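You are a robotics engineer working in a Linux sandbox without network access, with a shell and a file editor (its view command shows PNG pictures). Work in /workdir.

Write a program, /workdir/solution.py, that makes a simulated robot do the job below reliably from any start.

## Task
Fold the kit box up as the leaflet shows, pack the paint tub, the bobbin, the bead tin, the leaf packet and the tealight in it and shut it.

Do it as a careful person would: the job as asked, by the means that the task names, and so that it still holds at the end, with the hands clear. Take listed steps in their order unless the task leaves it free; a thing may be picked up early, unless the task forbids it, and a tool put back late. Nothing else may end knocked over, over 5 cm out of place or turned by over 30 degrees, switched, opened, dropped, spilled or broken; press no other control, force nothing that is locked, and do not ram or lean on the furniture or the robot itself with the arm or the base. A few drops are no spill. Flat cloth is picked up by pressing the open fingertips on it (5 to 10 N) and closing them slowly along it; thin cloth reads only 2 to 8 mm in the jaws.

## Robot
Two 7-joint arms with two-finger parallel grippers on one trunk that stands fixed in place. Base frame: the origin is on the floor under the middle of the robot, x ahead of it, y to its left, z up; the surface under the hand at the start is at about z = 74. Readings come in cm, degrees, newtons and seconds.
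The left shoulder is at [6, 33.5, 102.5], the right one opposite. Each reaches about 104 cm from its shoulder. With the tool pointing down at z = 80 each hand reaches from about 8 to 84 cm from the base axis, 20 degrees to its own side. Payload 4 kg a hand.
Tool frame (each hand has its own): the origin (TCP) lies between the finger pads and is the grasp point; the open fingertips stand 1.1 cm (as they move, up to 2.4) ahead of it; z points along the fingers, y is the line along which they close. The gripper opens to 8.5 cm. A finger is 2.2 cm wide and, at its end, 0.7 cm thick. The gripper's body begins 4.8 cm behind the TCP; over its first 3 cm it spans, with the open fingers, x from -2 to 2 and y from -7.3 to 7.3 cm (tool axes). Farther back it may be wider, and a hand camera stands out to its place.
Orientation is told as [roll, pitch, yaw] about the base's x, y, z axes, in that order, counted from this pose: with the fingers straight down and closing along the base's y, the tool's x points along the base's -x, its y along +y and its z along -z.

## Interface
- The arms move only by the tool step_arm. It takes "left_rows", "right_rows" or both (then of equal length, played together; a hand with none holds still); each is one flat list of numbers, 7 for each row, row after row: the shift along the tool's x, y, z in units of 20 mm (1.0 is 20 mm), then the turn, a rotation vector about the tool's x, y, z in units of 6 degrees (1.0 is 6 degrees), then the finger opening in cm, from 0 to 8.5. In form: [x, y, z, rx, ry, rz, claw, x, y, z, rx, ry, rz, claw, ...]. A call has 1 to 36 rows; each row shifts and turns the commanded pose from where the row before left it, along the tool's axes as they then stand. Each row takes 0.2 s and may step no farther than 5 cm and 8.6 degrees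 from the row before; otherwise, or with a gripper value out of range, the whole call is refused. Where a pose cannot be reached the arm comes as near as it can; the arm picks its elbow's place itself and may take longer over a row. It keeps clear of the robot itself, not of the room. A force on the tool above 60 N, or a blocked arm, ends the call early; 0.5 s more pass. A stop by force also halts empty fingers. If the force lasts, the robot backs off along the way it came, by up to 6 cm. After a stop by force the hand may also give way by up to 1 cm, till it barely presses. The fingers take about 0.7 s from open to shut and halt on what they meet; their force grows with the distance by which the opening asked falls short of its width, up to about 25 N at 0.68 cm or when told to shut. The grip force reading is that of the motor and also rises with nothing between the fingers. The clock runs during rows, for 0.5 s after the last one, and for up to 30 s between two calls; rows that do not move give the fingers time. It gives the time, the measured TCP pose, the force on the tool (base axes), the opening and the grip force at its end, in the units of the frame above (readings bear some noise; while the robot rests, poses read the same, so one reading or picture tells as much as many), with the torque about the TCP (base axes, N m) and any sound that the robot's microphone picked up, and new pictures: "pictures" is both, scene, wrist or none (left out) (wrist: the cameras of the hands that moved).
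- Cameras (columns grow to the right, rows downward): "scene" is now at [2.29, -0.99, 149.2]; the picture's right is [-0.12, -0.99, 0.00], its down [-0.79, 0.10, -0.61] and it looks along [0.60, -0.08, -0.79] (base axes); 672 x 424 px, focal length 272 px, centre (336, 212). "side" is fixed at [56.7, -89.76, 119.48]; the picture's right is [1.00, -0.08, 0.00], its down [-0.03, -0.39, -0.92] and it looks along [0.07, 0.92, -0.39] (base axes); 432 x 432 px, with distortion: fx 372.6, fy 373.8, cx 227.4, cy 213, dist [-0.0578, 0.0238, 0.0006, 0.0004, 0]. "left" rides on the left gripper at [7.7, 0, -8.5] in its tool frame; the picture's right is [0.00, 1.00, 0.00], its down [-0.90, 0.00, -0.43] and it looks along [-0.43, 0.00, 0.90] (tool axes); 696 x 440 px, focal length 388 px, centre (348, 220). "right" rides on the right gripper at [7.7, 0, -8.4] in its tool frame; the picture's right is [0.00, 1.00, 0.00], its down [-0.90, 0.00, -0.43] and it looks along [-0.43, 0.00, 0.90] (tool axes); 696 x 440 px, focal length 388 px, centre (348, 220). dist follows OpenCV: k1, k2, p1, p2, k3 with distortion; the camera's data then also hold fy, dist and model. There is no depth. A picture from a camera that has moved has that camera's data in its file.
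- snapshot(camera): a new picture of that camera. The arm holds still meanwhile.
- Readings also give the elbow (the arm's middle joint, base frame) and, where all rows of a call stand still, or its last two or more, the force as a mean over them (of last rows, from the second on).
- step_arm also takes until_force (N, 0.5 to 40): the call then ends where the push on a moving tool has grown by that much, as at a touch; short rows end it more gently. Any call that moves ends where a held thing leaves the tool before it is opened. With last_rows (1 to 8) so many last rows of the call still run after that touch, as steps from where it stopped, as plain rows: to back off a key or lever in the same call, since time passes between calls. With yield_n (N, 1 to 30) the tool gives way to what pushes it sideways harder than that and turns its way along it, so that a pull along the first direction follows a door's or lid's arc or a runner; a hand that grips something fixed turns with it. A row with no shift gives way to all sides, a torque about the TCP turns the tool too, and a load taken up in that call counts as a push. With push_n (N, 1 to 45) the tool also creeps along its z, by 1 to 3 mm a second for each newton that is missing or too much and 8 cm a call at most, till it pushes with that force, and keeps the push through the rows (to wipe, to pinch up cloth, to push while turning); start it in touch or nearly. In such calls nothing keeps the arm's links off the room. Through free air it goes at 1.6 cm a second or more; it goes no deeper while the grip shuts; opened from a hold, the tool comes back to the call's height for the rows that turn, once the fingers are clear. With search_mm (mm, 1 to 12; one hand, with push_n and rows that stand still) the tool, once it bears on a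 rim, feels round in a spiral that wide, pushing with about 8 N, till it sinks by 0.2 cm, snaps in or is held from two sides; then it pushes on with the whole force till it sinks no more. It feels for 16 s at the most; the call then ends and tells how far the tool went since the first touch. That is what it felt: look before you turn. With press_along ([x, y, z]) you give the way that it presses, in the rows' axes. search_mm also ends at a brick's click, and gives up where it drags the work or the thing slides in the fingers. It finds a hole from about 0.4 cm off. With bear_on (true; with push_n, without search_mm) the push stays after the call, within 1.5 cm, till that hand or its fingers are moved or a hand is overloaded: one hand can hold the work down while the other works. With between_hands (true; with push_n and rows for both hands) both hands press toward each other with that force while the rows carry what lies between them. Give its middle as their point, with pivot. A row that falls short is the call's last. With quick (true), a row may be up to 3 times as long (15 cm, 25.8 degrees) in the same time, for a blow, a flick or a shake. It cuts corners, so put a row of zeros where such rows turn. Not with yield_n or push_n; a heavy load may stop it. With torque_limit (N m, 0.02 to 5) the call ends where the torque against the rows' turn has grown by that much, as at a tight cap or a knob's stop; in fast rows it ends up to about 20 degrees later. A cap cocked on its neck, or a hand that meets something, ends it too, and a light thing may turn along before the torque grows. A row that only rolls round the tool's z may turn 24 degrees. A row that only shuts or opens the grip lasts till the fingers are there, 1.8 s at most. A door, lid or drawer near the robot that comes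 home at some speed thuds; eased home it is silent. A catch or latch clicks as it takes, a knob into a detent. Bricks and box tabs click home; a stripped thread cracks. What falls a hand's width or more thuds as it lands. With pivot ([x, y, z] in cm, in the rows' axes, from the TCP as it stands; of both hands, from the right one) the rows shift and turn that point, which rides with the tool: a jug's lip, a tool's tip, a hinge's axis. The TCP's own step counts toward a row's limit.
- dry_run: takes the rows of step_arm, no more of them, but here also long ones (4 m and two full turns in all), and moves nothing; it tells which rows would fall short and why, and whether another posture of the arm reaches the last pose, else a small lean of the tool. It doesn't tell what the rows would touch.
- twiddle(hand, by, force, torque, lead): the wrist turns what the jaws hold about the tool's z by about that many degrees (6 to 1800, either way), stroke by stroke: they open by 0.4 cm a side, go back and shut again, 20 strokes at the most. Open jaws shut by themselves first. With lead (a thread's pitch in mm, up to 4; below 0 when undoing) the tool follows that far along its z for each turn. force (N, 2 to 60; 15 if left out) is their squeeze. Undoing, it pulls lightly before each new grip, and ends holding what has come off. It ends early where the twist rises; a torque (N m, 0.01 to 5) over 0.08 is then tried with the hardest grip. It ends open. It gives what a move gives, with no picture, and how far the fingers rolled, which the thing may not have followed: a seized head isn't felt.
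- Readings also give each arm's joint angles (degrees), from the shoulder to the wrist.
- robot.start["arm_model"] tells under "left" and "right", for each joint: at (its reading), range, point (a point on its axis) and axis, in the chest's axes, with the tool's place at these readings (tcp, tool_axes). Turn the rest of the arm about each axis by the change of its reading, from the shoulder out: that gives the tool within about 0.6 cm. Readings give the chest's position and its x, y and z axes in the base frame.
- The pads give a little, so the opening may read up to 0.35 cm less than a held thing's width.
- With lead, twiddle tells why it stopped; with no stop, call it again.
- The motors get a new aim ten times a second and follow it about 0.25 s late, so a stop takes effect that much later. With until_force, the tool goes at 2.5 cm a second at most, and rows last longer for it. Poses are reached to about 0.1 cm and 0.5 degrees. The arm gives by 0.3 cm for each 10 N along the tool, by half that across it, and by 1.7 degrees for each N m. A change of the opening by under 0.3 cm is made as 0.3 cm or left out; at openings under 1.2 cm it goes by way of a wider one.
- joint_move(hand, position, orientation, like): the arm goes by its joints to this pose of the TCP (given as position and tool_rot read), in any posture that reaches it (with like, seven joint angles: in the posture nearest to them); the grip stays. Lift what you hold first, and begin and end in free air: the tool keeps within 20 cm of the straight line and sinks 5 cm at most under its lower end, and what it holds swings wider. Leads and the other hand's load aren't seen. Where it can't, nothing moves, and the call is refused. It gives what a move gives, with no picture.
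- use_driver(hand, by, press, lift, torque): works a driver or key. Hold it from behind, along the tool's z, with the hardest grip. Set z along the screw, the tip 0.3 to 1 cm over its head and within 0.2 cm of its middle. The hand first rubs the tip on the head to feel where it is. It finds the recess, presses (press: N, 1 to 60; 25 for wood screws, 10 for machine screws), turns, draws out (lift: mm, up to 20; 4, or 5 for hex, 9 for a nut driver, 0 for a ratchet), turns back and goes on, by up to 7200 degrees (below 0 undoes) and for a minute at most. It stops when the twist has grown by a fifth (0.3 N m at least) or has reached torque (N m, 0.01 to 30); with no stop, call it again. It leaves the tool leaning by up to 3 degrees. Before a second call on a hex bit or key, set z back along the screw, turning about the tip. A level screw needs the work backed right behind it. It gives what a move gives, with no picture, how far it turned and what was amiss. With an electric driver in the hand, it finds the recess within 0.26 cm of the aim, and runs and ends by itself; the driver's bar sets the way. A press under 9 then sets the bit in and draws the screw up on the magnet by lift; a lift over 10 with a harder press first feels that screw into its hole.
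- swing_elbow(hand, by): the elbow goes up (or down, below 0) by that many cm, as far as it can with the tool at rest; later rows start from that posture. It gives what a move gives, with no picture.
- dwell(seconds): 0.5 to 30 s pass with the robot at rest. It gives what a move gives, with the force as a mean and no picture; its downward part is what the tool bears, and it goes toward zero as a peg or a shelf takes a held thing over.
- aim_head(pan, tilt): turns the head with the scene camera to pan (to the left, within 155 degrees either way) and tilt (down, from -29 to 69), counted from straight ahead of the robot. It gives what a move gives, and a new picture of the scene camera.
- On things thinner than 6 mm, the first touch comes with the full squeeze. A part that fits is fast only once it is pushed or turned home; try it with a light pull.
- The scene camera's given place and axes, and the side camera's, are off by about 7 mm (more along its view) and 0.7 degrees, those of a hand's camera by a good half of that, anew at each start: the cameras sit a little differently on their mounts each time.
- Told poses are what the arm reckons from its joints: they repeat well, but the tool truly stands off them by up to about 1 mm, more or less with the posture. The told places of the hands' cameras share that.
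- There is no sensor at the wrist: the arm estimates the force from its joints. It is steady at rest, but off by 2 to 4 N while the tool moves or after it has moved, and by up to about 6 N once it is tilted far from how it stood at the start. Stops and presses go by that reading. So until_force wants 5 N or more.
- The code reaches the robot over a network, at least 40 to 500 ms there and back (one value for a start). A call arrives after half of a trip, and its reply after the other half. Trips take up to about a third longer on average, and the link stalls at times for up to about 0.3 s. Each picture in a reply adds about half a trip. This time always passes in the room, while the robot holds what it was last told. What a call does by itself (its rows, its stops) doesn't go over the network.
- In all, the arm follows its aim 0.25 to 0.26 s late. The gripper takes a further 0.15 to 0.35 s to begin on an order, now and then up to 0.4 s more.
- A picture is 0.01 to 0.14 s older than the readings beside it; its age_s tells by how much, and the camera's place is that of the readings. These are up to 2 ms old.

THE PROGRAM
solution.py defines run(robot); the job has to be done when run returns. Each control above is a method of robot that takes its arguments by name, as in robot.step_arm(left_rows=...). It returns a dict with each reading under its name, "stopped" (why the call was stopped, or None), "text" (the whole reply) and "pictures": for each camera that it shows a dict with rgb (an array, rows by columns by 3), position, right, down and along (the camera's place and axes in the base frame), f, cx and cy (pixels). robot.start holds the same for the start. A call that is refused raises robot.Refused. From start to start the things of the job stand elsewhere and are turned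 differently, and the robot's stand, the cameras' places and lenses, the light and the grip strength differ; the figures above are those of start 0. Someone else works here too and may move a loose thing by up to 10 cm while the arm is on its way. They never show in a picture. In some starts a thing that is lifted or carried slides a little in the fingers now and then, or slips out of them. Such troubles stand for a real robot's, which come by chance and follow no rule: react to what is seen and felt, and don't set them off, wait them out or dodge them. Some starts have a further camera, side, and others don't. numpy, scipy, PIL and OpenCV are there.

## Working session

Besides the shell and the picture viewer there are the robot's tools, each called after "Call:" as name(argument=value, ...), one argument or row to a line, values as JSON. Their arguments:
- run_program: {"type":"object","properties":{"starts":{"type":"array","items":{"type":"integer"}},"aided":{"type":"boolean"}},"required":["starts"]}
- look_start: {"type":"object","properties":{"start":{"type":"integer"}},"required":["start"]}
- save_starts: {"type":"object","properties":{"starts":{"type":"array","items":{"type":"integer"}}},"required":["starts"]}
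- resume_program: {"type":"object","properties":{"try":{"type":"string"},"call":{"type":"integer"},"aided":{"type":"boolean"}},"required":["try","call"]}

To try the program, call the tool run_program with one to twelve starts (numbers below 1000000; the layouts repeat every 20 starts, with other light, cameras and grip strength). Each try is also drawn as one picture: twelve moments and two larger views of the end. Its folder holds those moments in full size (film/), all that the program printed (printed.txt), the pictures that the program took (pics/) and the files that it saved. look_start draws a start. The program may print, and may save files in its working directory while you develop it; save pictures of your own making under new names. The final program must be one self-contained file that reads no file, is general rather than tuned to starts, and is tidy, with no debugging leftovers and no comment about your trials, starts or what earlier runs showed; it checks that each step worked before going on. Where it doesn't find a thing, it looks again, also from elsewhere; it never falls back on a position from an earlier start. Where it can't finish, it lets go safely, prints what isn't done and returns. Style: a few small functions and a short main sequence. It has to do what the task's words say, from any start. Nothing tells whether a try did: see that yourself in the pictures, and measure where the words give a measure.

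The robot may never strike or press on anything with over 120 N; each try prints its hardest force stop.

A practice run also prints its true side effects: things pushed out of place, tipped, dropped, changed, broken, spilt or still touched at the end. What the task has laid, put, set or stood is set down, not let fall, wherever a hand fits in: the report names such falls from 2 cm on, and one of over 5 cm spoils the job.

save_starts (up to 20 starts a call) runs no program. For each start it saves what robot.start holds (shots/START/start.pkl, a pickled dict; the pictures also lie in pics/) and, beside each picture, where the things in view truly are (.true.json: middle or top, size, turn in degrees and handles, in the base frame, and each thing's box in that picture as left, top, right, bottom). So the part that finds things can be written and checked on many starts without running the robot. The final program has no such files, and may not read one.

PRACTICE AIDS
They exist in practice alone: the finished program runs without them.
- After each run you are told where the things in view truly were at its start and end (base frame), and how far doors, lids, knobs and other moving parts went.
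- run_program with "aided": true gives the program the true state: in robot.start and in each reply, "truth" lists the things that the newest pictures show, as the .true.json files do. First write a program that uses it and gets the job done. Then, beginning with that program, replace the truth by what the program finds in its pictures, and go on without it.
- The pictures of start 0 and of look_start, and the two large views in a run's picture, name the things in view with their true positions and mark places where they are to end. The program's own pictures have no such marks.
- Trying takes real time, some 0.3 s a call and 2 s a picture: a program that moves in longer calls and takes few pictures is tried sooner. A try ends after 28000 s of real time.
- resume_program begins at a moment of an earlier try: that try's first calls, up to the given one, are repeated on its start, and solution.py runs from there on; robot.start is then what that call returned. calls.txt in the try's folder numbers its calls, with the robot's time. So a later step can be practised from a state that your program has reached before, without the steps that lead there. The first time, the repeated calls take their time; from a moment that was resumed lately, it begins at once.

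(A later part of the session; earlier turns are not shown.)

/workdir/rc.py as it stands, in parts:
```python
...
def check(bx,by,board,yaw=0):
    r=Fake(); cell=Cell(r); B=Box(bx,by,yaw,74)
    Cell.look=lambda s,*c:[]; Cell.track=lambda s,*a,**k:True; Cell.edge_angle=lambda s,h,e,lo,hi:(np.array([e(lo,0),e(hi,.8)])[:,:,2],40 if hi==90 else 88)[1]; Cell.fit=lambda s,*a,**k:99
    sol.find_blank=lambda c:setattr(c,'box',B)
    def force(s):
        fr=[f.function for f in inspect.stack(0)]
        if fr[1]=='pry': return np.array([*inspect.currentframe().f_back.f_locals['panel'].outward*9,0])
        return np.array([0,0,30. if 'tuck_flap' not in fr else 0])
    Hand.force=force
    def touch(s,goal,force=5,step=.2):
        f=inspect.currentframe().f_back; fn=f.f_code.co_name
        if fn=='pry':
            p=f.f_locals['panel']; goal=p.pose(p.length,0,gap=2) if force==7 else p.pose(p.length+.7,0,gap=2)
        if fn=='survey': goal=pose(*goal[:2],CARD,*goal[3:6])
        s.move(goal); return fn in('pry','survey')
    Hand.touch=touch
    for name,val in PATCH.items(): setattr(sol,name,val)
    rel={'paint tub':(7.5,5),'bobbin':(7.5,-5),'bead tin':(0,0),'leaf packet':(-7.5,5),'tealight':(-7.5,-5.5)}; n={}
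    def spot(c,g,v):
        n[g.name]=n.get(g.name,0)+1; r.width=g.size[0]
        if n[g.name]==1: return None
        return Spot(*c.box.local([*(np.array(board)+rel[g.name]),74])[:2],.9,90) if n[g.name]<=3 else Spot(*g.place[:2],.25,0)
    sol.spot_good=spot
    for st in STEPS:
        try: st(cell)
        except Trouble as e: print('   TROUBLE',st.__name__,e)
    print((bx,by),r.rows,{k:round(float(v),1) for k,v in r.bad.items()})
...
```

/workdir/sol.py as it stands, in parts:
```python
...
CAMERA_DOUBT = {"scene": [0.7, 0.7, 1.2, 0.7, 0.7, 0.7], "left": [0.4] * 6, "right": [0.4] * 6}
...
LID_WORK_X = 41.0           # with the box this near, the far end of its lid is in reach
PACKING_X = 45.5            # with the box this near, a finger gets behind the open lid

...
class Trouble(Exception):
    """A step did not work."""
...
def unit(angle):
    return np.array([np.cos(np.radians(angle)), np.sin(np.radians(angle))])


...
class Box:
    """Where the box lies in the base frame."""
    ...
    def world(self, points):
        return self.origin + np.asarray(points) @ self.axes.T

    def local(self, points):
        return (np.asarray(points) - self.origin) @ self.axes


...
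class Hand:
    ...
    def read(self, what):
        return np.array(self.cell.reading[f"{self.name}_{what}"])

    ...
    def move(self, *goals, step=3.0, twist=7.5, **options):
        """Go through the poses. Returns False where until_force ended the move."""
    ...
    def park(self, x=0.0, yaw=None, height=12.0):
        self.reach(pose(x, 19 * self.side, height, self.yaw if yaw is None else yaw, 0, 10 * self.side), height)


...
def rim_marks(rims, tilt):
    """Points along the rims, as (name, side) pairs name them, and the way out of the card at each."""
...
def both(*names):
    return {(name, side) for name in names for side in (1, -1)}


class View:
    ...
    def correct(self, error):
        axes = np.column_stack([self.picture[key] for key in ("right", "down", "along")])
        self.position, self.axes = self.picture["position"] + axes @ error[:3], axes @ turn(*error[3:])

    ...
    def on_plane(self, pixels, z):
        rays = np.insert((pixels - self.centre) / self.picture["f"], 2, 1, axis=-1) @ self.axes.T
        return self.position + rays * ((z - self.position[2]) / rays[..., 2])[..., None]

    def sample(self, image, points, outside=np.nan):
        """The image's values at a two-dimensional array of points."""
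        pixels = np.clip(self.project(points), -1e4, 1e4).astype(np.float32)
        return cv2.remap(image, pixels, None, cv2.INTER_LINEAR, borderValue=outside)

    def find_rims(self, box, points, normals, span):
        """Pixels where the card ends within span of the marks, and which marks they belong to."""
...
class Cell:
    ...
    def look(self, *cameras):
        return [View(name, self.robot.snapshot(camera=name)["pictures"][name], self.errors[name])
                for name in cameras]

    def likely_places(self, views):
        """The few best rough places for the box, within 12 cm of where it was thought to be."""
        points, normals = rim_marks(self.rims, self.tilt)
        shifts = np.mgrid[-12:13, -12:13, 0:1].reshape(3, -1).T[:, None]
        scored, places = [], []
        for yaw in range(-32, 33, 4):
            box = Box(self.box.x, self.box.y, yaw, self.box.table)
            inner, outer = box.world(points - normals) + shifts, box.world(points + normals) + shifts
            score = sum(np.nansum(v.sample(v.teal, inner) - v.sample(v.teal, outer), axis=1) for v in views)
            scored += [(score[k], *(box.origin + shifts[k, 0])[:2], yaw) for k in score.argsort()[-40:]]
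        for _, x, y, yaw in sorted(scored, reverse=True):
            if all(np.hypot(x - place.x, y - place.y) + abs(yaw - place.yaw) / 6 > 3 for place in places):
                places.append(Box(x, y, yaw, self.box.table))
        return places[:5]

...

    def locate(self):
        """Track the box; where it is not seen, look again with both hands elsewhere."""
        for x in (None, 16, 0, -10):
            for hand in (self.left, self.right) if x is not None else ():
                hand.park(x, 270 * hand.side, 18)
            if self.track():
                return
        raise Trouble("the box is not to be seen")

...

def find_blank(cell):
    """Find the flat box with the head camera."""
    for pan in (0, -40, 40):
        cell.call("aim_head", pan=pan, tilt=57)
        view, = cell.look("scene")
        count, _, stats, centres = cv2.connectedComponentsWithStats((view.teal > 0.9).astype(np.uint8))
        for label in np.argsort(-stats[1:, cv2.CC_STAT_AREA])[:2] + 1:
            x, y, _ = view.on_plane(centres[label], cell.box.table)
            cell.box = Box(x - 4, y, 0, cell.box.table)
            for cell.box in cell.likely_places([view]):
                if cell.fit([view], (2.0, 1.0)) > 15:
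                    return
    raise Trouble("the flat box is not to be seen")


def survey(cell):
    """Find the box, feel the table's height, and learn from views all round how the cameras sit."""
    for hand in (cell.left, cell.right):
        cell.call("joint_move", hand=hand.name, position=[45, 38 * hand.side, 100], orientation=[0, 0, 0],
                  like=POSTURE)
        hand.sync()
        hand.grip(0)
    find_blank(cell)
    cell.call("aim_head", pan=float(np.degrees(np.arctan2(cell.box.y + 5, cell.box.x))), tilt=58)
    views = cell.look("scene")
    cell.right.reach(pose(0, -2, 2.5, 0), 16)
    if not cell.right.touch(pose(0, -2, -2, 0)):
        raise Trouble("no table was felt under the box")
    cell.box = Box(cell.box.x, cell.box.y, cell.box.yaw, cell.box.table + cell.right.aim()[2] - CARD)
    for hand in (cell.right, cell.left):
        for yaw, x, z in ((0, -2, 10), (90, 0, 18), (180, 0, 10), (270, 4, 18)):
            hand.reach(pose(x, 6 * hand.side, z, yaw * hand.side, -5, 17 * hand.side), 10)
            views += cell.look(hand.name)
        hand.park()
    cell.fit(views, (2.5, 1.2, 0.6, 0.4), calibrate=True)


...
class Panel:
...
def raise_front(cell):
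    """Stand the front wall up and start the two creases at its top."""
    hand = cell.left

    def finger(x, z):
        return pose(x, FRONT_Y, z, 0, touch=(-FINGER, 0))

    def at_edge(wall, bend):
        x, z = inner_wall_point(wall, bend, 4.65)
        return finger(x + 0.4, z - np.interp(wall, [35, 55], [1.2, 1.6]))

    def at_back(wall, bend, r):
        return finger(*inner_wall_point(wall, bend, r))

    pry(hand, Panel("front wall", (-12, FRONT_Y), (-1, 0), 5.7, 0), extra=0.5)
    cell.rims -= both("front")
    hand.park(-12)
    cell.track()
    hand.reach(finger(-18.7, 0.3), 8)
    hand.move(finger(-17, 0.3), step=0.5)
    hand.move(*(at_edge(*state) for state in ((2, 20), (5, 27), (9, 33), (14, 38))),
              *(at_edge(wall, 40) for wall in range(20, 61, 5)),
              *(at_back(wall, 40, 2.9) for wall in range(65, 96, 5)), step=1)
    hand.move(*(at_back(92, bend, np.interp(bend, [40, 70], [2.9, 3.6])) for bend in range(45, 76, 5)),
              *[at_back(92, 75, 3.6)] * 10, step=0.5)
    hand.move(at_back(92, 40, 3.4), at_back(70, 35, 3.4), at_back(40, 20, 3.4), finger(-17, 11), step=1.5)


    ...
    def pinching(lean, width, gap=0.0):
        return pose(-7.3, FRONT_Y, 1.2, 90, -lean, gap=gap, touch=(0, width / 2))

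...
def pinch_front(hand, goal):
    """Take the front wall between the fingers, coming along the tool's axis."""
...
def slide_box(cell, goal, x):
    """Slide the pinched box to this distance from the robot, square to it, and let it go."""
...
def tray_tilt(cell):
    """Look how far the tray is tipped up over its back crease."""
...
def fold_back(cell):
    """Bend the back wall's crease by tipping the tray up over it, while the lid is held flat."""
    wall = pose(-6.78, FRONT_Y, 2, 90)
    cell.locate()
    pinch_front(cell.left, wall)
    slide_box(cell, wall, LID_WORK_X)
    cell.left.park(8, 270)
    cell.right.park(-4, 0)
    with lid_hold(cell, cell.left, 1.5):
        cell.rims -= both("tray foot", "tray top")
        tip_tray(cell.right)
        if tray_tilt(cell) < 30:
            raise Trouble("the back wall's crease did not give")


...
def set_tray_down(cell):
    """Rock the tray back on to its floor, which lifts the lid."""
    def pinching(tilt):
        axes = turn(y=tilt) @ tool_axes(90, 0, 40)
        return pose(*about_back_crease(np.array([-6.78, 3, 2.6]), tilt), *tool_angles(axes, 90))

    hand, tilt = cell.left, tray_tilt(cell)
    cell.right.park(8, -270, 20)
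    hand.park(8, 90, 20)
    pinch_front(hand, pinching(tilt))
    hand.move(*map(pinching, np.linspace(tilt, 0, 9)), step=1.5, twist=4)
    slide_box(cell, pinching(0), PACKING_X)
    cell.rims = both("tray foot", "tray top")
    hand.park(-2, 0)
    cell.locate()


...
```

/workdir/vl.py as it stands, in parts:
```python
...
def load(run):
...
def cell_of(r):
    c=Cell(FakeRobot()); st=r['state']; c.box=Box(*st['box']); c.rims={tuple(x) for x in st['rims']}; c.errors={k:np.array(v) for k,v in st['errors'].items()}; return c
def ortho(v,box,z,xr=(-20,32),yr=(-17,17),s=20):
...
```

```bash
cd /workdir && python3 - <<'E'
s=open('sol.py').read()
def rep(a,b,n=1):
    global s
    assert s.count(a)==n,(a,s.count(a))
    s=s.replace(a,b)
a=s.index('    def likely_places(self, views):'); b=s.index('    def locate(self):')
s=s[:a]+'''    def likely_places(self, views, middle):
        """The few best rough places for the box within 12 cm of a point."""
        points, normals = rim_marks(self.rims, self.tilt)
        shifts = np.mgrid[-12:13, -12:13, 0:1].reshape(3, -1).T[:, None]
        scored, places = [], []
        for yaw in range(-32, 33, 4):
            box = Box(*middle[:2], yaw, self.box.table)
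            inner, outer = box.world(points - normals) + shifts, box.world(points + normals) + shifts
            score = sum(np.nansum(v.sample(v.teal, inner) - v.sample(v.teal, outer), axis=1) for v in views)
            scored += [(score[k], *(box.origin + shifts[k, 0])[:2], yaw) for k in score.argsort()[-40:]]
        for _, x, y, yaw in sorted(scored, reverse=True):
            if all(np.hypot(x - place.x, y - place.y) + abs(yaw - place.yaw) / 6 > 3 for place in places):
                places.append(Box(x, y, yaw, self.box.table))
        return places[:5]

    def fit(self, views, box, spans, calibrate=False):
        """Fit a box, and on request the cameras too, to the rims seen. Also tells how many marks pin it down."""
        points, normals = rim_marks(self.rims, self.tilt)
        names = list(CAMERA_DOUBT) if calibrate else []

        def misfit(values):
            guess = Box(*values[:3], box.table)
            self.errors.update(zip(names, values[3:].reshape(-1, 6)))
            gaps = []
            for view, (pixels, good) in zip(views, found):
                view.correct(self.errors[view.name])
                seen = guess.local(view.on_plane(pixels, box.table + points[good, 2]))
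                gaps.append(((seen - points[good]) * normals[good]).sum(1))
            doubts = [0.1 * self.errors[name] / CAMERA_DOUBT[name] for name in names]
            return np.concatenate([*gaps, *doubts, 0.05 * (values[:3] - start[:3])])

        for span in spans:
            found = [view.find_rims(box, points, normals, span) for view in views]
            start = np.concatenate([[box.x, box.y, box.yaw], *(self.errors[name] for name in names)])
            values = least_squares(misfit, start, loss="cauchy", f_scale=span / 5).x
            box = Box(*values[:3], box.table)
        ways = np.concatenate([normals[good] for _, good in found])
        return box, (ways[abs(misfit(values)[:len(ways)]) < 0.2, :2] ** 2).sum(0).min()

    def track(self):
        """Look where the box is now, and tell whether it was seen."""
        views = self.look("scene", "left", "right")
        best, pins = self.fit(views, self.box, (1.0, 0.4))
        for place in self.likely_places(views, self.box.origin) if pins < 20 else ():
            other, other_pins = self.fit(views, place, (1.5, 0.8, 0.4))
            if other_pins > pins + 5:
                best, pins = other, other_pins
        if pins >= 10:
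            self.box = best
        return pins >= 10

'''+s[b:]
rep('''            x, y, _ = view.on_plane(centres[label], cell.box.table)
            cell.box = Box(x - 4, y, 0, cell.box.table)
            for cell.box in cell.likely_places([view]):
                if cell.fit([view], (2.0, 1.0)) > 15:
                    return
''','''            middle = view.on_plane(centres[label], cell.box.table) - (4, 0, 0)
            box, pins = cell.fit([view], cell.likely_places([view], middle)[0], (2.0, 1.0))
            if pins > 15:
                return box
''')
rep('    find_blank(cell)\n','    cell.box = find_blank(cell)\n')
rep('    cell.fit(views, (2.5, 1.2, 0.6, 0.4), calibrate=True)\n','    cell.box, _ = cell.fit(views, cell.box, (2.5, 1.2, 0.6, 0.4), calibrate=True)\n')
rep('''        if tray_tilt(cell) < 30:
            raise Trouble("the back wall's crease did not give")
''','''        if tray_tilt(cell) < 30:
            raise Trouble("the back wall's crease did not give")
''')
rep('''    hand, tilt = cell.left, tray_tilt(cell)
    cell.right.park(8, -270, 20)
    hand.park(8, 90, 20)
    pinch_front(hand, pinching(tilt))
    hand.move(*map(pinching, np.linspace(tilt, 0, 9)), step=1.5, twist=4)
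    slide_box(cell, pinching(0), PACKING_X)
    cell.rims = both("tray foot", "tray top")
''','''    hand = cell.left
    cell.rims, cell.tilt = both("tray foot", "tray top"), TRAY_TILT
    cell.tilt = tray_tilt(cell)
    cell.right.park(8, -270, 20)
    hand.park(8, 90, 20)
    pinch_front(hand, pinching(cell.tilt))
    hand.move(*map(pinching, np.linspace(cell.tilt, 0, 9)), step=1.5, twist=4)
    cell.tilt = 0.0
    slide_box(cell, pinching(0), PACKING_X)
''')
rep('''PACKING_X = 45.5 ''','''TRAY_TILT = 40.0            # how far the tray stays tipped once its back crease is bent
PACKING_X = 45.5 ''')
open('sol.py','w').write(s)
s=open('rc.py').read()
s=s.replace("Cell.fit=lambda s,*a,**k:99","Cell.fit=lambda s,v,b,*a,**k:(b,99)").replace("sol.find_blank=lambda c:setattr(c,'box',B)","sol.find_blank=lambda c:B")
open('rc.py','w').write(s)
s=open('vl.py').read()
s=s.replace("c.errors={k:np.array(v) for k,v in st['errors'].items()}; return c","c.errors={k:np.array(v) for k,v in st['errors'].items()}; vars(c).update(st['extra']); return c")
open('vl.py','w').write(s)
E
cat > x/v7.py <<'E'
"""track from a displaced prior, at every track call of the given runs"""
import sys; sys.path.insert(0,'.')
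from vl import *
import time
rng=np.random.default_rng(0)
for run in sys.argv[1:]:
    R=load(run); bad=n=0; t0=time.time()
    for i,r in enumerate(R):
        ch=' '.join(r['chain'])
        if 'track' in ch and r['camera']=='scene' and i+2<len(R):
            vs=[view(q) for q in R[i:i+3]]; c=cell_of(r); c.look=lambda *a:vs
            if not c.rims: continue
            c.track(); b0=c.box
            for variant in range(1+('fold_lid' in ch)):
                if variant: c.rims=both('tray foot','tray top'); c.tilt=40
                for k in range(2):
                    d=unit(rng.uniform(0,360))*rng.uniform(1.5,10); c.box=Box(b0.x+d[0],b0.y+d[1],b0.yaw+rng.uniform(-10,10),b0.table)
                    ok=c.track(); e=b0.local(c.box.origin)[:2]; n+=1
                    if not ok or np.abs(e).max()>0.6: bad+=1; print(run,r['call'],r['chain'][-1],sorted({n for n,_ in c.rims}),ok,e,d)
    print(run,bad,'of',n,time.time()-t0)
E
python3 x/v7.py 71.5 71.12 71.10; python3 rc.py | cut -c1-200
```

```text
71.5 175 fold_back ['flap', 'tray foot', 'tray top', 'wing'] True [-6.3   0.02] [-6.   0.1]
71.5 252 fold_lid_edges ['wing'] True [-0.35  0.66] [-7.22  4.4 ]
71.5 400 shut_box ['tray foot', 'tray top'] True [-0.    3.52] [-1.37  3.54]
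71.5 3 of 56 24.875946521759033
71.12 77 fold_ears ['flap', 'front', 'wing'] True [-0.43 -0.75] [-1.4  -0.67]
71.12 280 set_tray_down ['tray foot', 'tray top'] True [-2.74  2.73] [-1.74  2.38]
71.12 2 of 52 28.167425394058228
71.10 0 of 52 29.82595682144165
0 Traceback (most recent call last):
  File "/workdir/rc.py", line 56, in <module>
    if c not in seen: seen.add(c); print(i,end=' '); check(*c,T['bead tin']['centre'][:2])
                                                     ~~~~~^^^^^^^^^^^^^^^^^^^^^^^^^^^^^^^^
  File "/workdir/rc.py", line 46, in check
    try: st(cell)
         ~~^^^^^^
  File "/workdir/sol.py", line 939, in shut_box
    if tucked and lid_angle(cell) > 85:
                  ~~~~~~~~~^^^^^^
  File "/workdir/sol.py", line 926, in lid_angle
    return cell.edge_angle(cell.left, edge, 60, 100, clear=0.35)
           ~~~~~~~~~~~~~~~^^^^^^^^^^^^^^^^^^^^^^^^^^^^^^^^^^^^^^
TypeError: check.<locals>.<lambda>() got an unexpected keyword argument 'clear'
```

```bash
cd /workdir && python3 - <<'E'
s=open('sol.py').read()
s=s.replace("for place in self.likely_places(views, self.box.origin) if pins < 20 else ():","for place in self.likely_places(views, self.box.origin):")
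open('sol.py','w').write(s)
s=open('rc.py').read()
s=s.replace("lambda s,h,e,lo,hi:","lambda s,h,e,lo,hi,clear=0:")
open('rc.py','w').write(s)
s=open('x/v7.py').read()
s=s.replace("c.track(); b0=c.box","b0=c.fit(vs,c.box,(1,.4))[0]; c.track()\n            if np.abs(c.box.origin-b0.origin).max()>0.25: print('JUMP',run,r['call'],b0.local(c.box.origin))")
open('x/v7.py','w').write(s)
E
python3 x/v7.py 71.5 71.12 71.10 71.1; python3 rc.py | cut -c1-200
```

```text
71.5 252 fold_lid_edges ['wing'] True [-0.35  0.66] [-7.22  4.4 ]
71.5 1 of 56 47.06741261482239
71.12 0 of 52 42.14333939552307
71.10 0 of 52 39.434711933135986
71.1 0 of 46 33.19076585769653
0 (57.5, -23.0) 2578 {'l fold_ear_pair:558<fold_ears:571': 72.6}
1 (52.5, -13.0) 2565 {}
2 (47.5, -18.0) 2556 {}
3 (52.5, -8.0) 2567 {}
5 (57.5, -13.0) 2584 {}
6 (47.5, -28.0) 2564 {'l angle:462<fold:504': 72.6, 'l fold_lid_edges:749': 72.6}
8 (52.5, -23.0) 2565 {}
9 (52.5, -18.0) 2565 {}
10 (52.5, -28.0) 2573 {'l angle:462<fold:504': 72.6, 'l fold_lid_edges:749': 72.6}
12 (42.5, -8.0) 2552 {}
14 (42.5, -13.0) 2552 {}
19 (47.5, -23.0) 2556 {}
```

```bash
cd /workdir
./mkd.py
```

```text
(no output)
```

Call:
run_program(
  starts=[1,4,7,8,11,13,14,19],
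  aided=true,
)

```text
start 1: the program ran to its end; ended at 849 s after 389 calls; force stops 0; side effects: none; picture: runs/072_start1/film.png
truly, at the start (base frame, cm): kit box middle [52.5, -13.0, 74.1], turned -90.0 degrees; paint tub middle [61.0, 21.0, 76.4], turned -90.0 degrees; kit box inside top [52.7, -13.0, 74.3], turned -90.0 degrees; bobbin middle [61.0, 11.0, 76.1], turned -90.0 degrees; bead tin middle [53.5, 16.0, 76.0], turned -90.0 degrees; leaf packet middle [46.0, 21.0, 75.9], turned -90.0 degrees; tealight middle [46.0, 10.5, 76.4], turned -90.0 degrees; goods work board middle [53.5, 16.0, 74.4], turned -90.0 degrees; kit box front wall middle [42.9, -13.0, 74.1], turned to -0.0 degrees (shut 90.0, open 0.0); kit box wall top middle [40.1, -13.0, 74.1], turned to -0.0 degrees (shut 90.0, open 0.0); kit box inner wall middle [37.4, -13.0, 74.1], turned to -0.0 degrees (shut 90.0, open 0.0); kit box left front ear middle [42.8, -0.9, 74.1], turned to -0.0 degrees (shut 90.0, open 0.0); kit box right front ear middle [42.8, -25.1, 74.1], turned to -0.0 degrees (shut 90.0, open 0.0); kit box left side middle [52.5, -0.9, 74.1], turned to 0.0 degrees (shut 90.0, open 0.0); kit box right side middle [52.5, -25.1, 74.1], turned to 0.0 degrees (shut 90.0, open 0.0); kit box back wall middle [62.2, -13.0, 74.1], turned to -0.0 degrees (shut 90.0, open 0.0)
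truly, at the end (base frame, cm): kit box middle [45.7, -13.4, 74.1], turned -89.0 degrees; paint tub middle [44.2, -7.0, 75.8], turned -89.0 degrees; kit box inside top [45.9, -13.4, 74.3], turned -89.0 degrees; bobbin middle [48.9, -16.2, 75.5], turned -83.0 degrees; bead tin middle [48.6, -9.6, 75.4], turned -89.0 degrees; leaf packet middle [43.8, -13.2, 75.3], turned -179.0 degrees; tealight middle [45.0, -19.5, 75.8], turned -90.0 degrees; kit box left lid wing middle [46.0, -4.1, 77.2], turned to 88.3 degrees (shut 90.0, open 0.0); kit box left side middle [45.6, -3.7, 76.6], turned to 89.2 degrees (shut 90.0, open 0.0); kit box left front ear middle [38.8, -6.7, 76.6], turned to 89.6 degrees (shut 90.0, open 0.0); kit box wall top middle [38.9, -13.4, 79.1], turned to 85.4 degrees (shut 90.0, open 0.0); kit box lid middle [46.4, -13.4, 79.1], turned to 92.5 degrees (shut 90.0, open 0.0); kit box left back ear middle [52.5, -6.4, 76.6], turned to 89.5 degrees (shut 90.0, open 0.0); kit box lid flap middle [39.7, -13.4, 77.1], turned to 87.1 degrees (shut 90.0, open 0.0); kit box right lid wing middle [46.2, -22.6, 77.2], turned to 88.7 degrees (shut 90.0, open 0.0); kit box inner wall middle [39.2, -13.4, 76.7], turned to 93.7 degrees (shut 90.0, open 0.0)
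truly, parts that move: kit box front wall turns from 90 (shut) to 0 (open) degrees: -0 at the start, -0 to 90.8 on the way, 89.4 at the end; kit box wall top turns from 90 (shut) to 0 (open) degrees: -0 at the start, -0 to 98.1 on the way, 85.4 at the end; kit box inner wall turns from 90 (shut) to 0 (open) degrees: -0 at the start, -0 to 108 on the way, 93.7 at the end; kit box left front ear turns from 90 (shut) to 0 (open) degrees: -0 at the start, -33.9 to 160.5 on the way, 89.6 at the end; kit box right front ear turns from 90 (shut) to 0 (open) degrees: -0 at the start, -39 to 162.1 on the way, 89.6 at the end; kit box left side turns from 90 (shut) to 0 (open) degrees: 0 at the start, 0 to 148.3 on the way, 89.2 at the end; kit box right side turns from 90 (shut) to 0 (open) degrees: 0 at the start, 0 to 149.6 on the way, 89.2 at the end; kit box back wall turns from 90 (shut) to 0 (open) degrees: -0 at the start, -0.1 to 90.6 on the way, 35.8 at the end

start 4: the program ran to its end; ended at 902 s after 391 calls; force stops 0; side effects: none; picture: runs/072_start4/film.png
truly, at the start (base frame, cm): kit box middle [47.5, -18.0, 74.1], turned -90.0 degrees; paint tub middle [59.0, 16.8, 76.4], turned -90.0 degrees; kit box inside top [47.7, -18.0, 74.3], turned -90.0 degrees; bobbin middle [59.0, 6.8, 76.1], turned -90.0 degrees; bead tin middle [51.5, 11.8, 76.0], turned -90.0 degrees; leaf packet middle [44.0, 16.9, 75.9], turned -90.0 degrees; tealight middle [44.0, 6.4, 76.4], turned -90.0 degrees; goods work board middle [51.5, 11.8, 74.4], turned -90.0 degrees; kit box front wall middle [37.9, -18.0, 74.1], turned to -0.0 degrees (shut 90.0, open 0.0); kit box wall top middle [35.1, -18.0, 74.1], turned to -0.0 degrees (shut 90.0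, open 0.0); kit box left side middle [47.5, -5.9, 74.1], turned to 0.0 degrees (shut 90.0, open 0.0); kit box left front ear middle [37.8, -5.9, 74.1], turned to -0.0 degrees (shut 90.0, open 0.0); kit box inner wall middle [32.4, -18.0, 74.1], turned to -0.0 degrees (shut 90.0, open 0.0); kit box back wall middle [57.2, -18.0, 74.1], turned to -0.0 degrees (shut 90.0, open 0.0); kit box right side middle [47.5, -30.1, 74.1], turned to 0.0 degrees (shut 90.0, open 0.0); kit box right front ear middle [37.8, -30.1, 74.1], turned to -0.0 degrees (shut 90.0, open 0.0)
truly, at the end (base frame, cm): kit box middle [45.3, -18.5, 74.1], turned -90.0 degrees; paint tub middle [44.1, -12.2, 75.8], turned -90.0 degrees; kit box inside top [45.5, -18.5, 74.3], turned -90.0 degrees; bobbin middle [48.6, -21.2, 75.5], turned -90.0 degrees; bead tin middle [48.1, -14.7, 75.4], turned -90.0 degrees; leaf packet middle [43.5, -18.5, 75.3], turned 0.0 degrees; tealight middle [44.7, -24.5, 75.8], turned -90.0 degrees; kit box left lid wing middle [45.7, -9.2, 77.2], turned to 88.6 degrees (shut 90.0, open 0.0); kit box left side middle [45.3, -8.8, 76.6], turned to 89.2 degrees (shut 90.0, open 0.0); kit box left front ear middle [38.5, -11.7, 76.6], turned to 89.6 degrees (shut 90.0, open 0.0); kit box wall top middle [38.5, -18.5, 79.1], turned to 85.9 degrees (shut 90.0, open 0.0); kit box lid middle [46.0, -18.5, 79.1], turned to 92.3 degrees (shut 90.0, open 0.0); kit box left back ear middle [52.2, -11.5, 76.6], turned to 89.5 degrees (shut 90.0, open 0.0); kit box lid flap middle [39.3, -18.5, 77.1], turned to 87.3 degrees (shut 90.0, open 0.0); kit box right lid wing middle [45.7, -27.7, 77.2], turned to 89.0 degrees (shut 90.0, open 0.0); kit box inner wall middle [38.8,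 -18.5, 76.7], turned to 93.3 degrees (shut 90.0, open 0.0)
truly, parts that move: kit box front wall turns from 90 (shut) to 0 (open) degrees: -0 at the start, -0 to 90.6 on the way, 89.4 at the end; kit box wall top turns from 90 (shut) to 0 (open) degrees: -0 at the start, -0 to 98.1 on the way, 85.9 at the end; kit box left side turns from 90 (shut) to 0 (open) degrees: 0 at the start, 0 to 147.7 on the way, 89.2 at the end; kit box left front ear turns from 90 (shut) to 0 (open) degrees: -0 at the start, -31 to 161.9 on the way, 89.6 at the end; kit box inner wall turns from 90 (shut) to 0 (open) degrees: -0 at the start, -0 to 109.4 on the way, 93.3 at the end; kit box back wall turns from 90 (shut) to 0 (open) degrees: -0 at the start, -0.2 to 90.8 on the way, 36 at the end; kit box right side turns from 90 (shut) to 0 (open) degrees: 0 at the start, 0 to 151 on the way, 89.2 at the end; kit box right front ear turns from 90 (shut) to 0 (open) degrees: -0 at the start, -45 to 165.2 on the way, 89.6 at the end

start 7: the program ran to its end; ended at 756 s after 385 calls; force stops 0; side effects: none; picture: runs/072_start7/film.png
truly, at the start (base frame, cm): kit box middle [52.5, -13.0, 74.1], turned -90.0 degrees; paint tub middle [61.0, 21.0, 76.4], turned -90.0 degrees; kit box inside top [52.7, -13.0, 74.3], turned -90.0 degrees; bobbin middle [61.0, 11.0, 76.1], turned -90.0 degrees; bead tin middle [53.5, 16.0, 76.0], turned -90.0 degrees; leaf packet middle [46.0, 21.0, 75.9], turned -90.0 degrees; tealight middle [46.0, 10.5, 76.4], turned -90.0 degrees; kit box back wall middle [62.2, -13.0, 74.1], turned to -0.0 degrees (shut 90.0, open 0.0); kit box front wall middle [42.9, -13.0, 74.1], turned to -0.0 degrees (shut 90.0, open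 0.0); kit box left side middle [52.5, -0.9, 74.1], turned to 0.0 degrees (shut 90.0, open 0.0); kit box wall top middle [40.1, -13.0, 74.1], turned to -0.0 degrees (shut 90.0, open 0.0); kit box right side middle [52.5, -25.1, 74.1], turned to 0.0 degrees (shut 90.0, open 0.0); kit box left back ear middle [62.1, -0.9, 74.1], turned to 0.0 degrees (shut 90.0, open 0.0); goods work board middle [53.5, 16.0, 74.4], turned -90.0 degrees; kit box left front ear middle [42.8, -0.9, 74.1], turned to -0.0 degrees (shut 90.0, open 0.0); kit box inner wall middle [37.4, -13.0, 74.1], turned to -0.0 degrees (shut 90.0, open 0.0)
truly, at the end (base frame, cm): kit box middle [45.5, -13.6, 74.1], turned -90.0 degrees; paint tub middle [44.2, -7.3, 75.8], turned -90.0 degrees; kit box inside top [45.7, -13.6, 74.3], turned -90.0 degrees; bobbin middle [48.9, -16.2, 75.5], turned -90.0 degrees; bead tin middle [48.3, -9.9, 75.4], turned -91.0 degrees; leaf packet middle [43.8, -13.6, 75.3], turned 0.0 degrees; tealight middle [44.7, -19.8, 75.8], turned -90.0 degrees; kit box left lid wing middle [46.0, -4.3, 77.2], turned to 88.4 degrees (shut 90.0, open 0.0); kit box left side middle [45.5, -3.9, 76.6], turned to 89.2 degrees (shut 90.0, open 0.0); kit box left front ear middle [38.7, -6.8, 76.6], turned to 89.6 degrees (shut 90.0, open 0.0); kit box wall top middle [38.7, -13.6, 79.1], turned to 84.4 degrees (shut 90.0, open 0.0); kit box lid middle [46.3, -13.6, 79.0], turned to 92.7 degrees (shut 90.0, open 0.0); kit box right lid wing middle [45.9, -22.8, 77.2], turned to 88.5 degrees (shut 90.0, open 0.0); kit box left back ear middle [52.4, -6.6, 76.6], turned to 89.6 degrees (shut 90.0, open 0.0); kit box lid flap middle [39.5, -13.6, 77.0], turned to 87.0 degrees (shut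 90.0, open 0.0); kit box right side middle [45.5, -23.2, 76.6], turned to 89.2 degrees (shut 90.0, open 0.0)
truly, parts that move: kit box back wall turns from 90 (shut) to 0 (open) degrees: -0 at the start, -0.1 to 90.7 on the way, 35.8 at the end; kit box front wall turns from 90 (shut) to 0 (open) degrees: -0 at the start, -0 to 91 on the way, 89.4 at the end; kit box left side turns from 90 (shut) to 0 (open) degrees: 0 at the start, 0 to 146.9 on the way, 89.2 at the end; kit box wall top turns from 90 (shut) to 0 (open) degrees: -0 at the start, -0 to 98.2 on the way, 84.4 at the end; kit box right side turns from 90 (shut) to 0 (open) degrees: 0 at the start, 0 to 149.7 on the way, 89.2 at the end; kit box left back ear turns from 90 (shut) to 0 (open) degrees: 0 at the start, -27.9 to 161.2 on the way, 89.6 at the end; kit box left front ear turns from 90 (shut) to 0 (open) degrees: -0 at the start, -28 to 162.4 on the way, 89.6 at the end; kit box inner wall turns from 90 (shut) to 0 (open) degrees: -0 at the start, -0.6 to 108.9 on the way, 94.7 at the end

start 8: the program ran to its end; ended at 771 s after 392 calls; force stops 0; side effects: none; picture: runs/072_start8/film.png
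truly, at the start (base frame, cm): kit box middle [52.5, -23.0, 74.1], turned -90.0 degrees; paint tub middle [61.0, 11.0, 76.4], turned -90.0 degrees; kit box inside top [52.7, -23.0, 74.3], turned -90.0 degrees; bobbin middle [61.0, 1.0, 76.1], turned -90.0 degrees; bead tin middle [53.5, 6.0, 76.0], turned -90.0 degrees; leaf packet middle [46.0, 11.0, 75.9], turned -90.0 degrees; tealight middle [46.0, 0.5, 76.4], turned -90.0 degrees; kit box front wall middle [42.9, -23.0, 74.1], turned to -0.0 degrees (shut 90.0, open 0.0); kit box wall top middle [40.1, -23.0, 74.1], turned to -0.0 degrees (shut 90.0, open 0.0); goods work board middle [53.5, 6.0, 74.4], turned -90.0 degrees; kit box left side middle [52.5, -10.9, 74.1], turned to 0.0 degrees (shut 90.0, open 0.0); kit box inner wall middle [37.4, -23.0, 74.1], turned to -0.0 degrees (shut 90.0, open 0.0); kit box back wall middle [62.2, -23.0, 74.1], turned to -0.0 degrees (shut 90.0, open 0.0); kit box right side middle [52.5, -35.1, 74.1], turned to 0.0 degrees (shut 90.0, open 0.0); kit box left front ear middle [42.8, -10.9, 74.1], turned to -0.0 degrees (shut 90.0, open 0.0); kit box right front ear middle [42.8, -35.1, 74.1], turned to -0.0 degrees (shut 90.0, open 0.0)
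truly, at the end (base frame, cm): kit box middle [45.6, -23.9, 74.1], turned -90.0 degrees; paint tub middle [44.3, -17.6, 75.8], turned -89.0 degrees; kit box inside top [45.7, -23.9, 74.3], turned -90.0 degrees; bobbin middle [48.8, -26.6, 75.5], turned -90.0 degrees; bead tin middle [48.6, -20.1, 75.4], turned -89.0 degrees; leaf packet middle [43.9, -23.9, 75.3], turned 0.0 degrees; tealight middle [44.9, -29.9, 75.8], turned -89.0 degrees; kit box left lid wing middle [45.9, -14.6, 77.2], turned to 88.2 degrees (shut 90.0, open 0.0); kit box left side middle [45.5, -14.2, 76.6], turned to 89.2 degrees (shut 90.0, open 0.0); kit box left front ear middle [38.7, -17.2, 76.6], turned to 89.6 degrees (shut 90.0, open 0.0); kit box wall top middle [38.7, -23.9, 79.1], turned to 86.9 degrees (shut 90.0, open 0.0); kit box lid middle [46.3, -23.9, 79.0], turned to 92.6 degrees (shut 90.0, open 0.0); kit box left back ear middle [52.3, -16.9, 76.6], turned to 89.5 degrees (shut 90.0, open 0.0); kit box right lid wing middle [46.0, -33.1, 77.2], turned to 88.2 degrees (shut 90.0, open 0.0); kit box lid flap middle [39.5, -23.9, 77.0], turned to 87.0 degrees (shut 90.0, open 0.0); kit box inner wall middle [39.1, -23.9, 76.7], turned to 92.3 degrees (shut 90.0, open 0.0)
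truly, parts that move: kit box front wall turns from 90 (shut) to 0 (open) degrees: -0 at the start, -0 to 91 on the way, 89.4 at the end; kit box wall top turns from 90 (shut) to 0 (open) degrees: -0 at the start, -0 to 98 on the way, 86.9 at the end; kit box left side turns from 90 (shut) to 0 (open) degrees: 0 at the start, 0 to 147.2 on the way, 89.2 at the end; kit box inner wall turns from 90 (shut) to 0 (open) degrees: -0 at the start, -0 to 108 on the way, 92.3 at the end; kit box back wall turns from 90 (shut) to 0 (open) degrees: -0 at the start, -0.2 to 90.7 on the way, 36.3 at the end; kit box right side turns from 90 (shut) to 0 (open) degrees: 0 at the start, 0 to 149.6 on the way, 89.2 at the end; kit box left front ear turns from 90 (shut) to 0 (open) degrees: -0 at the start, -29 to 160.5 on the way, 89.6 at the end; kit box right front ear turns from 90 (shut) to 0 (open) degrees: -0 at the start, -39.6 to 164 on the way, 89.6 at the end

start 11: the program ran to its end; ended at 835 s after 389 calls; force stops 0; side effects: kit leaves broken; picture: runs/072_start11/film.png
truly, at the start (base frame, cm): kit box middle [47.5, -18.0, 74.1], turned -90.0 degrees; paint tub middle [56.0, 16.0, 76.4], turned -90.0 degrees; kit box inside top [47.7, -18.0, 74.3], turned -90.0 degrees; bobbin middle [56.0, 6.0, 76.1], turned -90.0 degrees; bead tin middle [48.5, 11.0, 76.0], turned -90.0 degrees; leaf packet middle [41.0, 16.0, 75.9], turned -90.0 degrees; tealight middle [41.0, 5.5, 76.4], turned -90.0 degrees; kit box right side middle [47.5, -30.1, 74.1], turned to 0.0 degrees (shut 90.0, open 0.0); kit box back wall middle [57.2, -18.0, 74.1], turned to -0.0 degrees (shut 90.0, open 0.0); kit box right back ear middle [57.1, -30.1,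 74.1], turned to 0.0 degrees (shut 90.0, open 0.0); kit box front wall middle [37.9, -18.0, 74.1], turned to -0.0 degrees (shut 90.0, open 0.0); kit box right front ear middle [37.8, -30.1, 74.1], turned to -0.0 degrees (shut 90.0, open 0.0); goods work board middle [48.5, 11.0, 74.4], turned -90.0 degrees; kit box wall top middle [35.1, -18.0, 74.1], turned to -0.0 degrees (shut 90.0, open 0.0); kit box left side middle [47.5, -5.9, 74.1], turned to 0.0 degrees (shut 90.0, open 0.0); kit box lid middle [66.3, -18.0, 74.1], turned to 0.0 degrees (shut 90.0, open 0.0)
truly, at the end (base frame, cm): kit box middle [45.9, -18.6, 74.1], turned -89.0 degrees; paint tub middle [44.5, -12.4, 75.8], turned -90.0 degrees; kit box inside top [46.1, -18.6, 74.3], turned -89.0 degrees; bobbin middle [49.3, -21.5, 75.5], turned -90.0 degrees; bead tin middle [49.0, -14.9, 75.4], turned -91.0 degrees; leaf packet middle [44.4, -18.7, 75.3], turned -179.0 degrees; tealight middle [45.3, -24.9, 75.8], turned -90.0 degrees; kit box left lid wing middle [46.2, -9.3, 77.2], turned to 88.5 degrees (shut 90.0, open 0.0); kit box left side middle [45.8, -8.9, 76.6], turned to 89.2 degrees (shut 90.0, open 0.0); kit box left front ear middle [39.0, -11.9, 76.6], turned to 89.6 degrees (shut 90.0, open 0.0); kit box wall top middle [39.1, -18.7, 79.1], turned to 85.0 degrees (shut 90.0, open 0.0); kit box lid middle [46.6, -18.6, 79.0], turned to 92.6 degrees (shut 90.0, open 0.0); kit box left back ear middle [52.7, -11.6, 76.6], turned to 89.5 degrees (shut 90.0, open 0.0); kit box right lid wing middle [46.4, -27.8, 77.2], turned to 88.3 degrees (shut 90.0, open 0.0); kit box lid flap middle [39.9, -18.6, 77.0], turned to 87.0 degrees (shut 90.0, open 0.0); kit box inner wall middle [39.4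, -18.6, 76.7], turned to 94.1 degrees (shut 90.0, open 0.0)
truly, parts that move: kit box right side turns from 90 (shut) to 0 (open) degrees: 0 at the start, 0 to 148.7 on the way, 89.2 at the end; kit box back wall turns from 90 (shut) to 0 (open) degrees: -0 at the start, -0.1 to 90.9 on the way, 36.9 at the end; kit box right back ear turns from 90 (shut) to 0 (open) degrees: 0 at the start, -35.5 to 163.1 on the way, 89.5 at the end; kit box front wall turns from 90 (shut) to 0 (open) degrees: -0 at the start, -0 to 90.9 on the way, 89.4 at the end; kit box right front ear turns from 90 (shut) to 0 (open) degrees: -0 at the start, -35.6 to 163 on the way, 89.6 at the end; kit box wall top turns from 90 (shut) to 0 (open) degrees: -0 at the start, -0 to 97.6 on the way, 85 at the end; kit box left side turns from 90 (shut) to 0 (open) degrees: 0 at the start, 0 to 147.8 on the way, 89.2 at the end; kit box lid turns from 90 (shut) to 0 (open) degrees: 0 at the start, -0.4 to 92.6 on the way, 92.6 at the end

start 13: the program ran to its end; ended at 779 s after 390 calls; force stops 0; side effects: none; picture: runs/072_start13/film.png
truly, at the start (base frame, cm): kit box middle [52.5, -23.0, 74.1], turned -90.0 degrees; paint tub middle [59.5, 11.6, 76.4], turned -88.0 degrees; kit box inside top [52.7, -23.0, 74.3], turned -90.0 degrees; bobbin middle [59.8, 1.6, 76.1], turned -88.0 degrees; bead tin middle [52.2, 6.3, 76.0], turned -88.0 degrees; leaf packet middle [44.5, 11.1, 75.9], turned -88.0 degrees; tealight middle [44.8, 0.6, 76.4], turned -88.0 degrees; goods work board middle [52.2, 6.3, 74.4], turned -88.0 degrees; kit box front wall middle [42.9, -23.0, 74.1], turned to -0.0 degrees (shut 90.0, open 0.0); kit box wall top middle [40.1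, -23.0, 74.1], turned to -0.0 degrees (shut 90.0, open 0.0); kit box right side middle [52.5, -35.1, 74.1], turned to 0.0 degrees (shut 90.0, open 0.0); kit box inner wall middle [37.4, -23.0, 74.1], turned to -0.0 degrees (shut 90.0, open 0.0); kit box right front ear middle [42.8, -35.1, 74.1], turned to -0.0 degrees (shut 90.0, open 0.0); kit box back wall middle [62.2, -23.0, 74.1], turned to -0.0 degrees (shut 90.0, open 0.0); kit box left side middle [52.5, -10.9, 74.1], turned to 0.0 degrees (shut 90.0, open 0.0); kit box left front ear middle [42.8, -10.9, 74.1], turned to -0.0 degrees (shut 90.0, open 0.0)
truly, at the end (base frame, cm): kit box middle [45.4, -24.1, 74.1], turned -91.0 degrees; paint tub middle [44.1, -17.6, 75.8], turned -88.0 degrees; kit box inside top [45.6, -24.1, 74.3], turned -91.0 degrees; bobbin middle [48.5, -26.8, 75.5], turned -88.0 degrees; bead tin middle [48.5, -20.4, 75.4], turned -88.0 degrees; leaf packet middle [43.4, -24.1, 75.3], turned -1.0 degrees; tealight middle [44.6, -30.1, 75.8], turned -88.0 degrees; kit box left lid wing middle [46.0, -14.8, 77.2], turned to 87.7 degrees (shut 90.0, open 0.0); kit box left side middle [45.5, -14.4, 76.6], turned to 89.2 degrees (shut 90.0, open 0.0); kit box left front ear middle [38.7, -17.2, 76.6], turned to 89.6 degrees (shut 90.0, open 0.0); kit box wall top middle [38.6, -24.0, 79.1], turned to 85.0 degrees (shut 90.0, open 0.0); kit box lid middle [46.1, -24.1, 79.0], turned to 92.6 degrees (shut 90.0, open 0.0); kit box right lid wing middle [45.7, -33.3, 77.2], turned to 88.5 degrees (shut 90.0, open 0.0); kit box lid flap middle [39.4, -24.0, 77.0], turned to 87.0 degrees (shut 90.0, open 0.0); kit box left back ear middle [52.4, -17.2, 76.6], turned to 89.5 degrees (shut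 90.0, open 0.0); kit box inner wall middle [39.0, -24.0, 76.7], turned to 94.1 degrees (shut 90.0, open 0.0)
truly, parts that move: kit box front wall turns from 90 (shut) to 0 (open) degrees: -0 at the start, -0 to 91.4 on the way, 89.4 at the end; kit box wall top turns from 90 (shut) to 0 (open) degrees: -0 at the start, -0 to 97.7 on the way, 85 at the end; kit box right side turns from 90 (shut) to 0 (open) degrees: 0 at the start, 0 to 151 on the way, 89.2 at the end; kit box inner wall turns from 90 (shut) to 0 (open) degrees: -0 at the start, -0 to 109 on the way, 94.1 at the end; kit box right front ear turns from 90 (shut) to 0 (open) degrees: -0 at the start, -45 to 163.6 on the way, 89.6 at the end; kit box back wall turns from 90 (shut) to 0 (open) degrees: -0 at the start, -0 to 90.9 on the way, 35.1 at the end; kit box left side turns from 90 (shut) to 0 (open) degrees: 0 at the start, 0 to 147 on the way, 89.2 at the end; kit box left front ear turns from 90 (shut) to 0 (open) degrees: -0 at the start, -28.3 to 158.8 on the way, 89.6 at the end

start 14: the program ran to its end; ended at 896 s after 394 calls; force stops 0; side effects: none; picture: runs/072_start14/film.png
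truly, at the start (base frame, cm): kit box middle [42.5, -13.0, 74.1], turned -90.0 degrees; paint tub middle [52.9, 21.5, 76.4], turned -94.0 degrees; kit box inside top [42.7, -13.0, 74.3], turned -90.0 degrees; bobbin middle [52.2, 11.5, 76.1], turned -94.0 degrees; bead tin middle [45.1, 17.0, 76.0], turned -94.0 degrees; leaf packet middle [37.9, 22.5, 75.9], turned -94.0 degrees; tealight middle [37.2, 12.0, 76.4], turned -94.0 degrees; kit box back wall middle [52.2, -13.0, 74.1], turned to -0.0 degrees (shut 90.0, open 0.0); kit box right back ear middle [52.1, -25.1, 74.1], turned to 0.0 degrees (shut 90.0, open 0.0); kit box lid middle [61.3, -13.0, 74.1], turned to 0.0 degrees (shut 90.0, open 0.0); kit box right lid wing middle [61.6, -24.0, 74.1], turned to 0.0 degrees (shut 90.0, open 0.0); kit box right side middle [42.5, -25.1, 74.1], turned to 0.0 degrees (shut 90.0, open 0.0); kit box left back ear middle [52.1, -0.9, 74.1], turned to 0.0 degrees (shut 90.0, open 0.0); goods work board middle [45.1, 17.0, 74.4], turned -94.0 degrees; kit box left lid wing middle [61.6, -1.9, 74.1], turned to 0.0 degrees (shut 90.0, open 0.0); kit box left side middle [42.5, -0.9, 74.1], turned to 0.0 degrees (shut 90.0, open 0.0)
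truly, at the end (base frame, cm): kit box middle [45.6, -13.3, 74.1], turned -90.0 degrees; paint tub middle [44.1, -7.0, 75.8], turned -95.0 degrees; kit box inside top [45.7, -13.3, 74.3], turned -90.0 degrees; bobbin middle [48.9, -16.0, 75.5], turned -96.0 degrees; bead tin middle [48.5, -9.6, 75.4], turned -96.0 degrees; leaf packet middle [43.7, -13.2, 75.3], turned -180.0 degrees; tealight middle [44.8, -19.5, 75.8], turned -96.0 degrees; kit box left lid wing middle [45.9, -4.0, 77.2], turned to 88.5 degrees (shut 90.0, open 0.0); kit box left side middle [45.5, -3.6, 76.6], turned to 89.3 degrees (shut 90.0, open 0.0); kit box left front ear middle [38.7, -6.6, 76.6], turned to 89.6 degrees (shut 90.0, open 0.0); kit box wall top middle [38.7, -13.3, 79.1], turned to 85.1 degrees (shut 90.0, open 0.0); kit box lid middle [46.3, -13.3, 79.0], turned to 92.9 degrees (shut 90.0, open 0.0); kit box left back ear middle [52.4, -6.3, 76.6], turned to 89.5 degrees (shut 90.0, open 0.0); kit box right lid wing middle [46.1, -22.5, 77.2], turned to 88.8 degrees (shut 90.0, open 0.0); kit box lid flap middle [39.5, -13.3, 77.0], turned to 86.8 degrees (shut 90.0, open 0.0); kit box right side middle [45.6, -23.0, 76.6], turned to 89.3 degrees (shut 90.0, open 0.0)
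truly, parts that move: kit box back wall turns from 90 (shut) to 0 (open) degrees: -0 at the start, -0 to 90.8 on the way, 36.3 at the end; kit box right back ear turns from 90 (shut) to 0 (open) degrees: 0 at the start, -34.3 to 163.4 on the way, 89.5 at the end; kit box lid turns from 90 (shut) to 0 (open) degrees: 0 at the start, -0.5 to 92.9 on the way, 92.9 at the end; kit box right lid wing turns from 90 (shut) to 0 (open) degrees: 0 at the start, 0 to 156 on the way, 88.8 at the end; kit box right side turns from 90 (shut) to 0 (open) degrees: 0 at the start, 0 to 148.4 on the way, 89.3 at the end; kit box left back ear turns from 90 (shut) to 0 (open) degrees: 0 at the start, -31.9 to 162.8 on the way, 89.5 at the end; kit box left lid wing turns from 90 (shut) to 0 (open) degrees: 0 at the start, 0 to 154.8 on the way, 88.5 at the end; kit box left side turns from 90 (shut) to 0 (open) degrees: 0 at the start, 0 to 147.8 on the way, 89.3 at the end

start 19: the program ran to its end; ended at 841 s after 400 calls; force stops 0; side effects: none; picture: runs/072_start19/film.png
truly, at the start (base frame, cm): kit box middle [47.5, -23.0, 74.1], turned -90.0 degrees; paint tub middle [56.0, 11.0, 76.4], turned -90.0 degrees; kit box inside top [47.7, -23.0, 74.3], turned -90.0 degrees; bobbin middle [56.0, 1.0, 76.1], turned -90.0 degrees; bead tin middle [48.5, 6.0, 76.0], turned -90.0 degrees; leaf packet middle [41.0, 11.0, 75.9], turned -90.0 degrees; tealight middle [41.0, 0.5, 76.4], turned -90.0 degrees; goods work board middle [48.5, 6.0, 74.4], turned -90.0 degrees; kit box front wall middle [37.9, -23.0, 74.1], turned to -0.0 degrees (shut 90.0, open 0.0); kit box left back ear middle [57.1, -10.9, 74.1], turned to 0.0 degrees (shut 90.0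, open 0.0); kit box left side middle [47.5, -10.9, 74.1], turned to 0.0 degrees (shut 90.0, open 0.0); kit box wall top middle [35.1, -23.0, 74.1], turned to -0.0 degrees (shut 90.0, open 0.0); kit box left front ear middle [37.8, -10.9, 74.1], turned to -0.0 degrees (shut 90.0, open 0.0); kit box inner wall middle [32.4, -23.0, 74.1], turned to -0.0 degrees (shut 90.0, open 0.0); kit box right front ear middle [37.8, -35.1, 74.1], turned to -0.0 degrees (shut 90.0, open 0.0); kit box back wall middle [57.2, -23.0, 74.1], turned to -0.0 degrees (shut 90.0, open 0.0)
truly, at the end (base frame, cm): kit box middle [45.8, -23.8, 74.1], turned -90.0 degrees; paint tub middle [44.5, -17.6, 75.8], turned -89.0 degrees; kit box inside top [45.9, -23.8, 74.3], turned -90.0 degrees; bobbin middle [48.9, -26.4, 75.5], turned -89.0 degrees; bead tin middle [48.8, -19.9, 75.4], turned -89.0 degrees; leaf packet middle [44.1, -23.8, 75.3], turned 0.0 degrees; tealight middle [45.1, -30.0, 75.8], turned -89.0 degrees; kit box left lid wing middle [46.1, -14.5, 77.2], turned to 88.4 degrees (shut 90.0, open 0.0); kit box left side middle [45.7, -14.1, 76.6], turned to 89.2 degrees (shut 90.0, open 0.0); kit box left front ear middle [38.9, -17.1, 76.6], turned to 89.6 degrees (shut 90.0, open 0.0); kit box wall top middle [38.9, -23.8, 79.1], turned to 84.9 degrees (shut 90.0, open 0.0); kit box lid middle [46.5, -23.8, 79.1], turned to 92.2 degrees (shut 90.0, open 0.0); kit box right lid wing middle [46.2, -33.0, 77.2], turned to 88.7 degrees (shut 90.0, open 0.0); kit box left back ear middle [52.6, -16.8, 76.6], turned to 89.5 degrees (shut 90.0, open 0.0); kit box lid flap middle [39.7, -23.8, 77.1], turned to 87.4 degrees (shut 90.0, open 0.0); kit box right side middle [45.8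, -33.5, 76.6], turned to 89.2 degrees (shut 90.0, open 0.0)
truly, parts that move: kit box front wall turns from 90 (shut) to 0 (open) degrees: -0 at the start, -0 to 90.8 on the way, 89.4 at the end; kit box left back ear turns from 90 (shut) to 0 (open) degrees: 0 at the start, -27.9 to 163.1 on the way, 89.5 at the end; kit box left side turns from 90 (shut) to 0 (open) degrees: 0 at the start, 0 to 146.9 on the way, 89.2 at the end; kit box wall top turns from 90 (shut) to 0 (open) degrees: -0 at the start, -0 to 98 on the way, 84.9 at the end; kit box left front ear turns from 90 (shut) to 0 (open) degrees: -0 at the start, -28 to 160.9 on the way, 89.6 at the end; kit box inner wall turns from 90 (shut) to 0 (open) degrees: -0 at the start, -0.9 to 108.2 on the way, 94.2 at the end; kit box right front ear turns from 90 (shut) to 0 (open) degrees: -0 at the start, -37.7 to 163.4 on the way, 89.6 at the end; kit box back wall turns from 90 (shut) to 0 (open) degrees: -0 at the start, -0.2 to 90.7 on the way, 36.4 at the end
```

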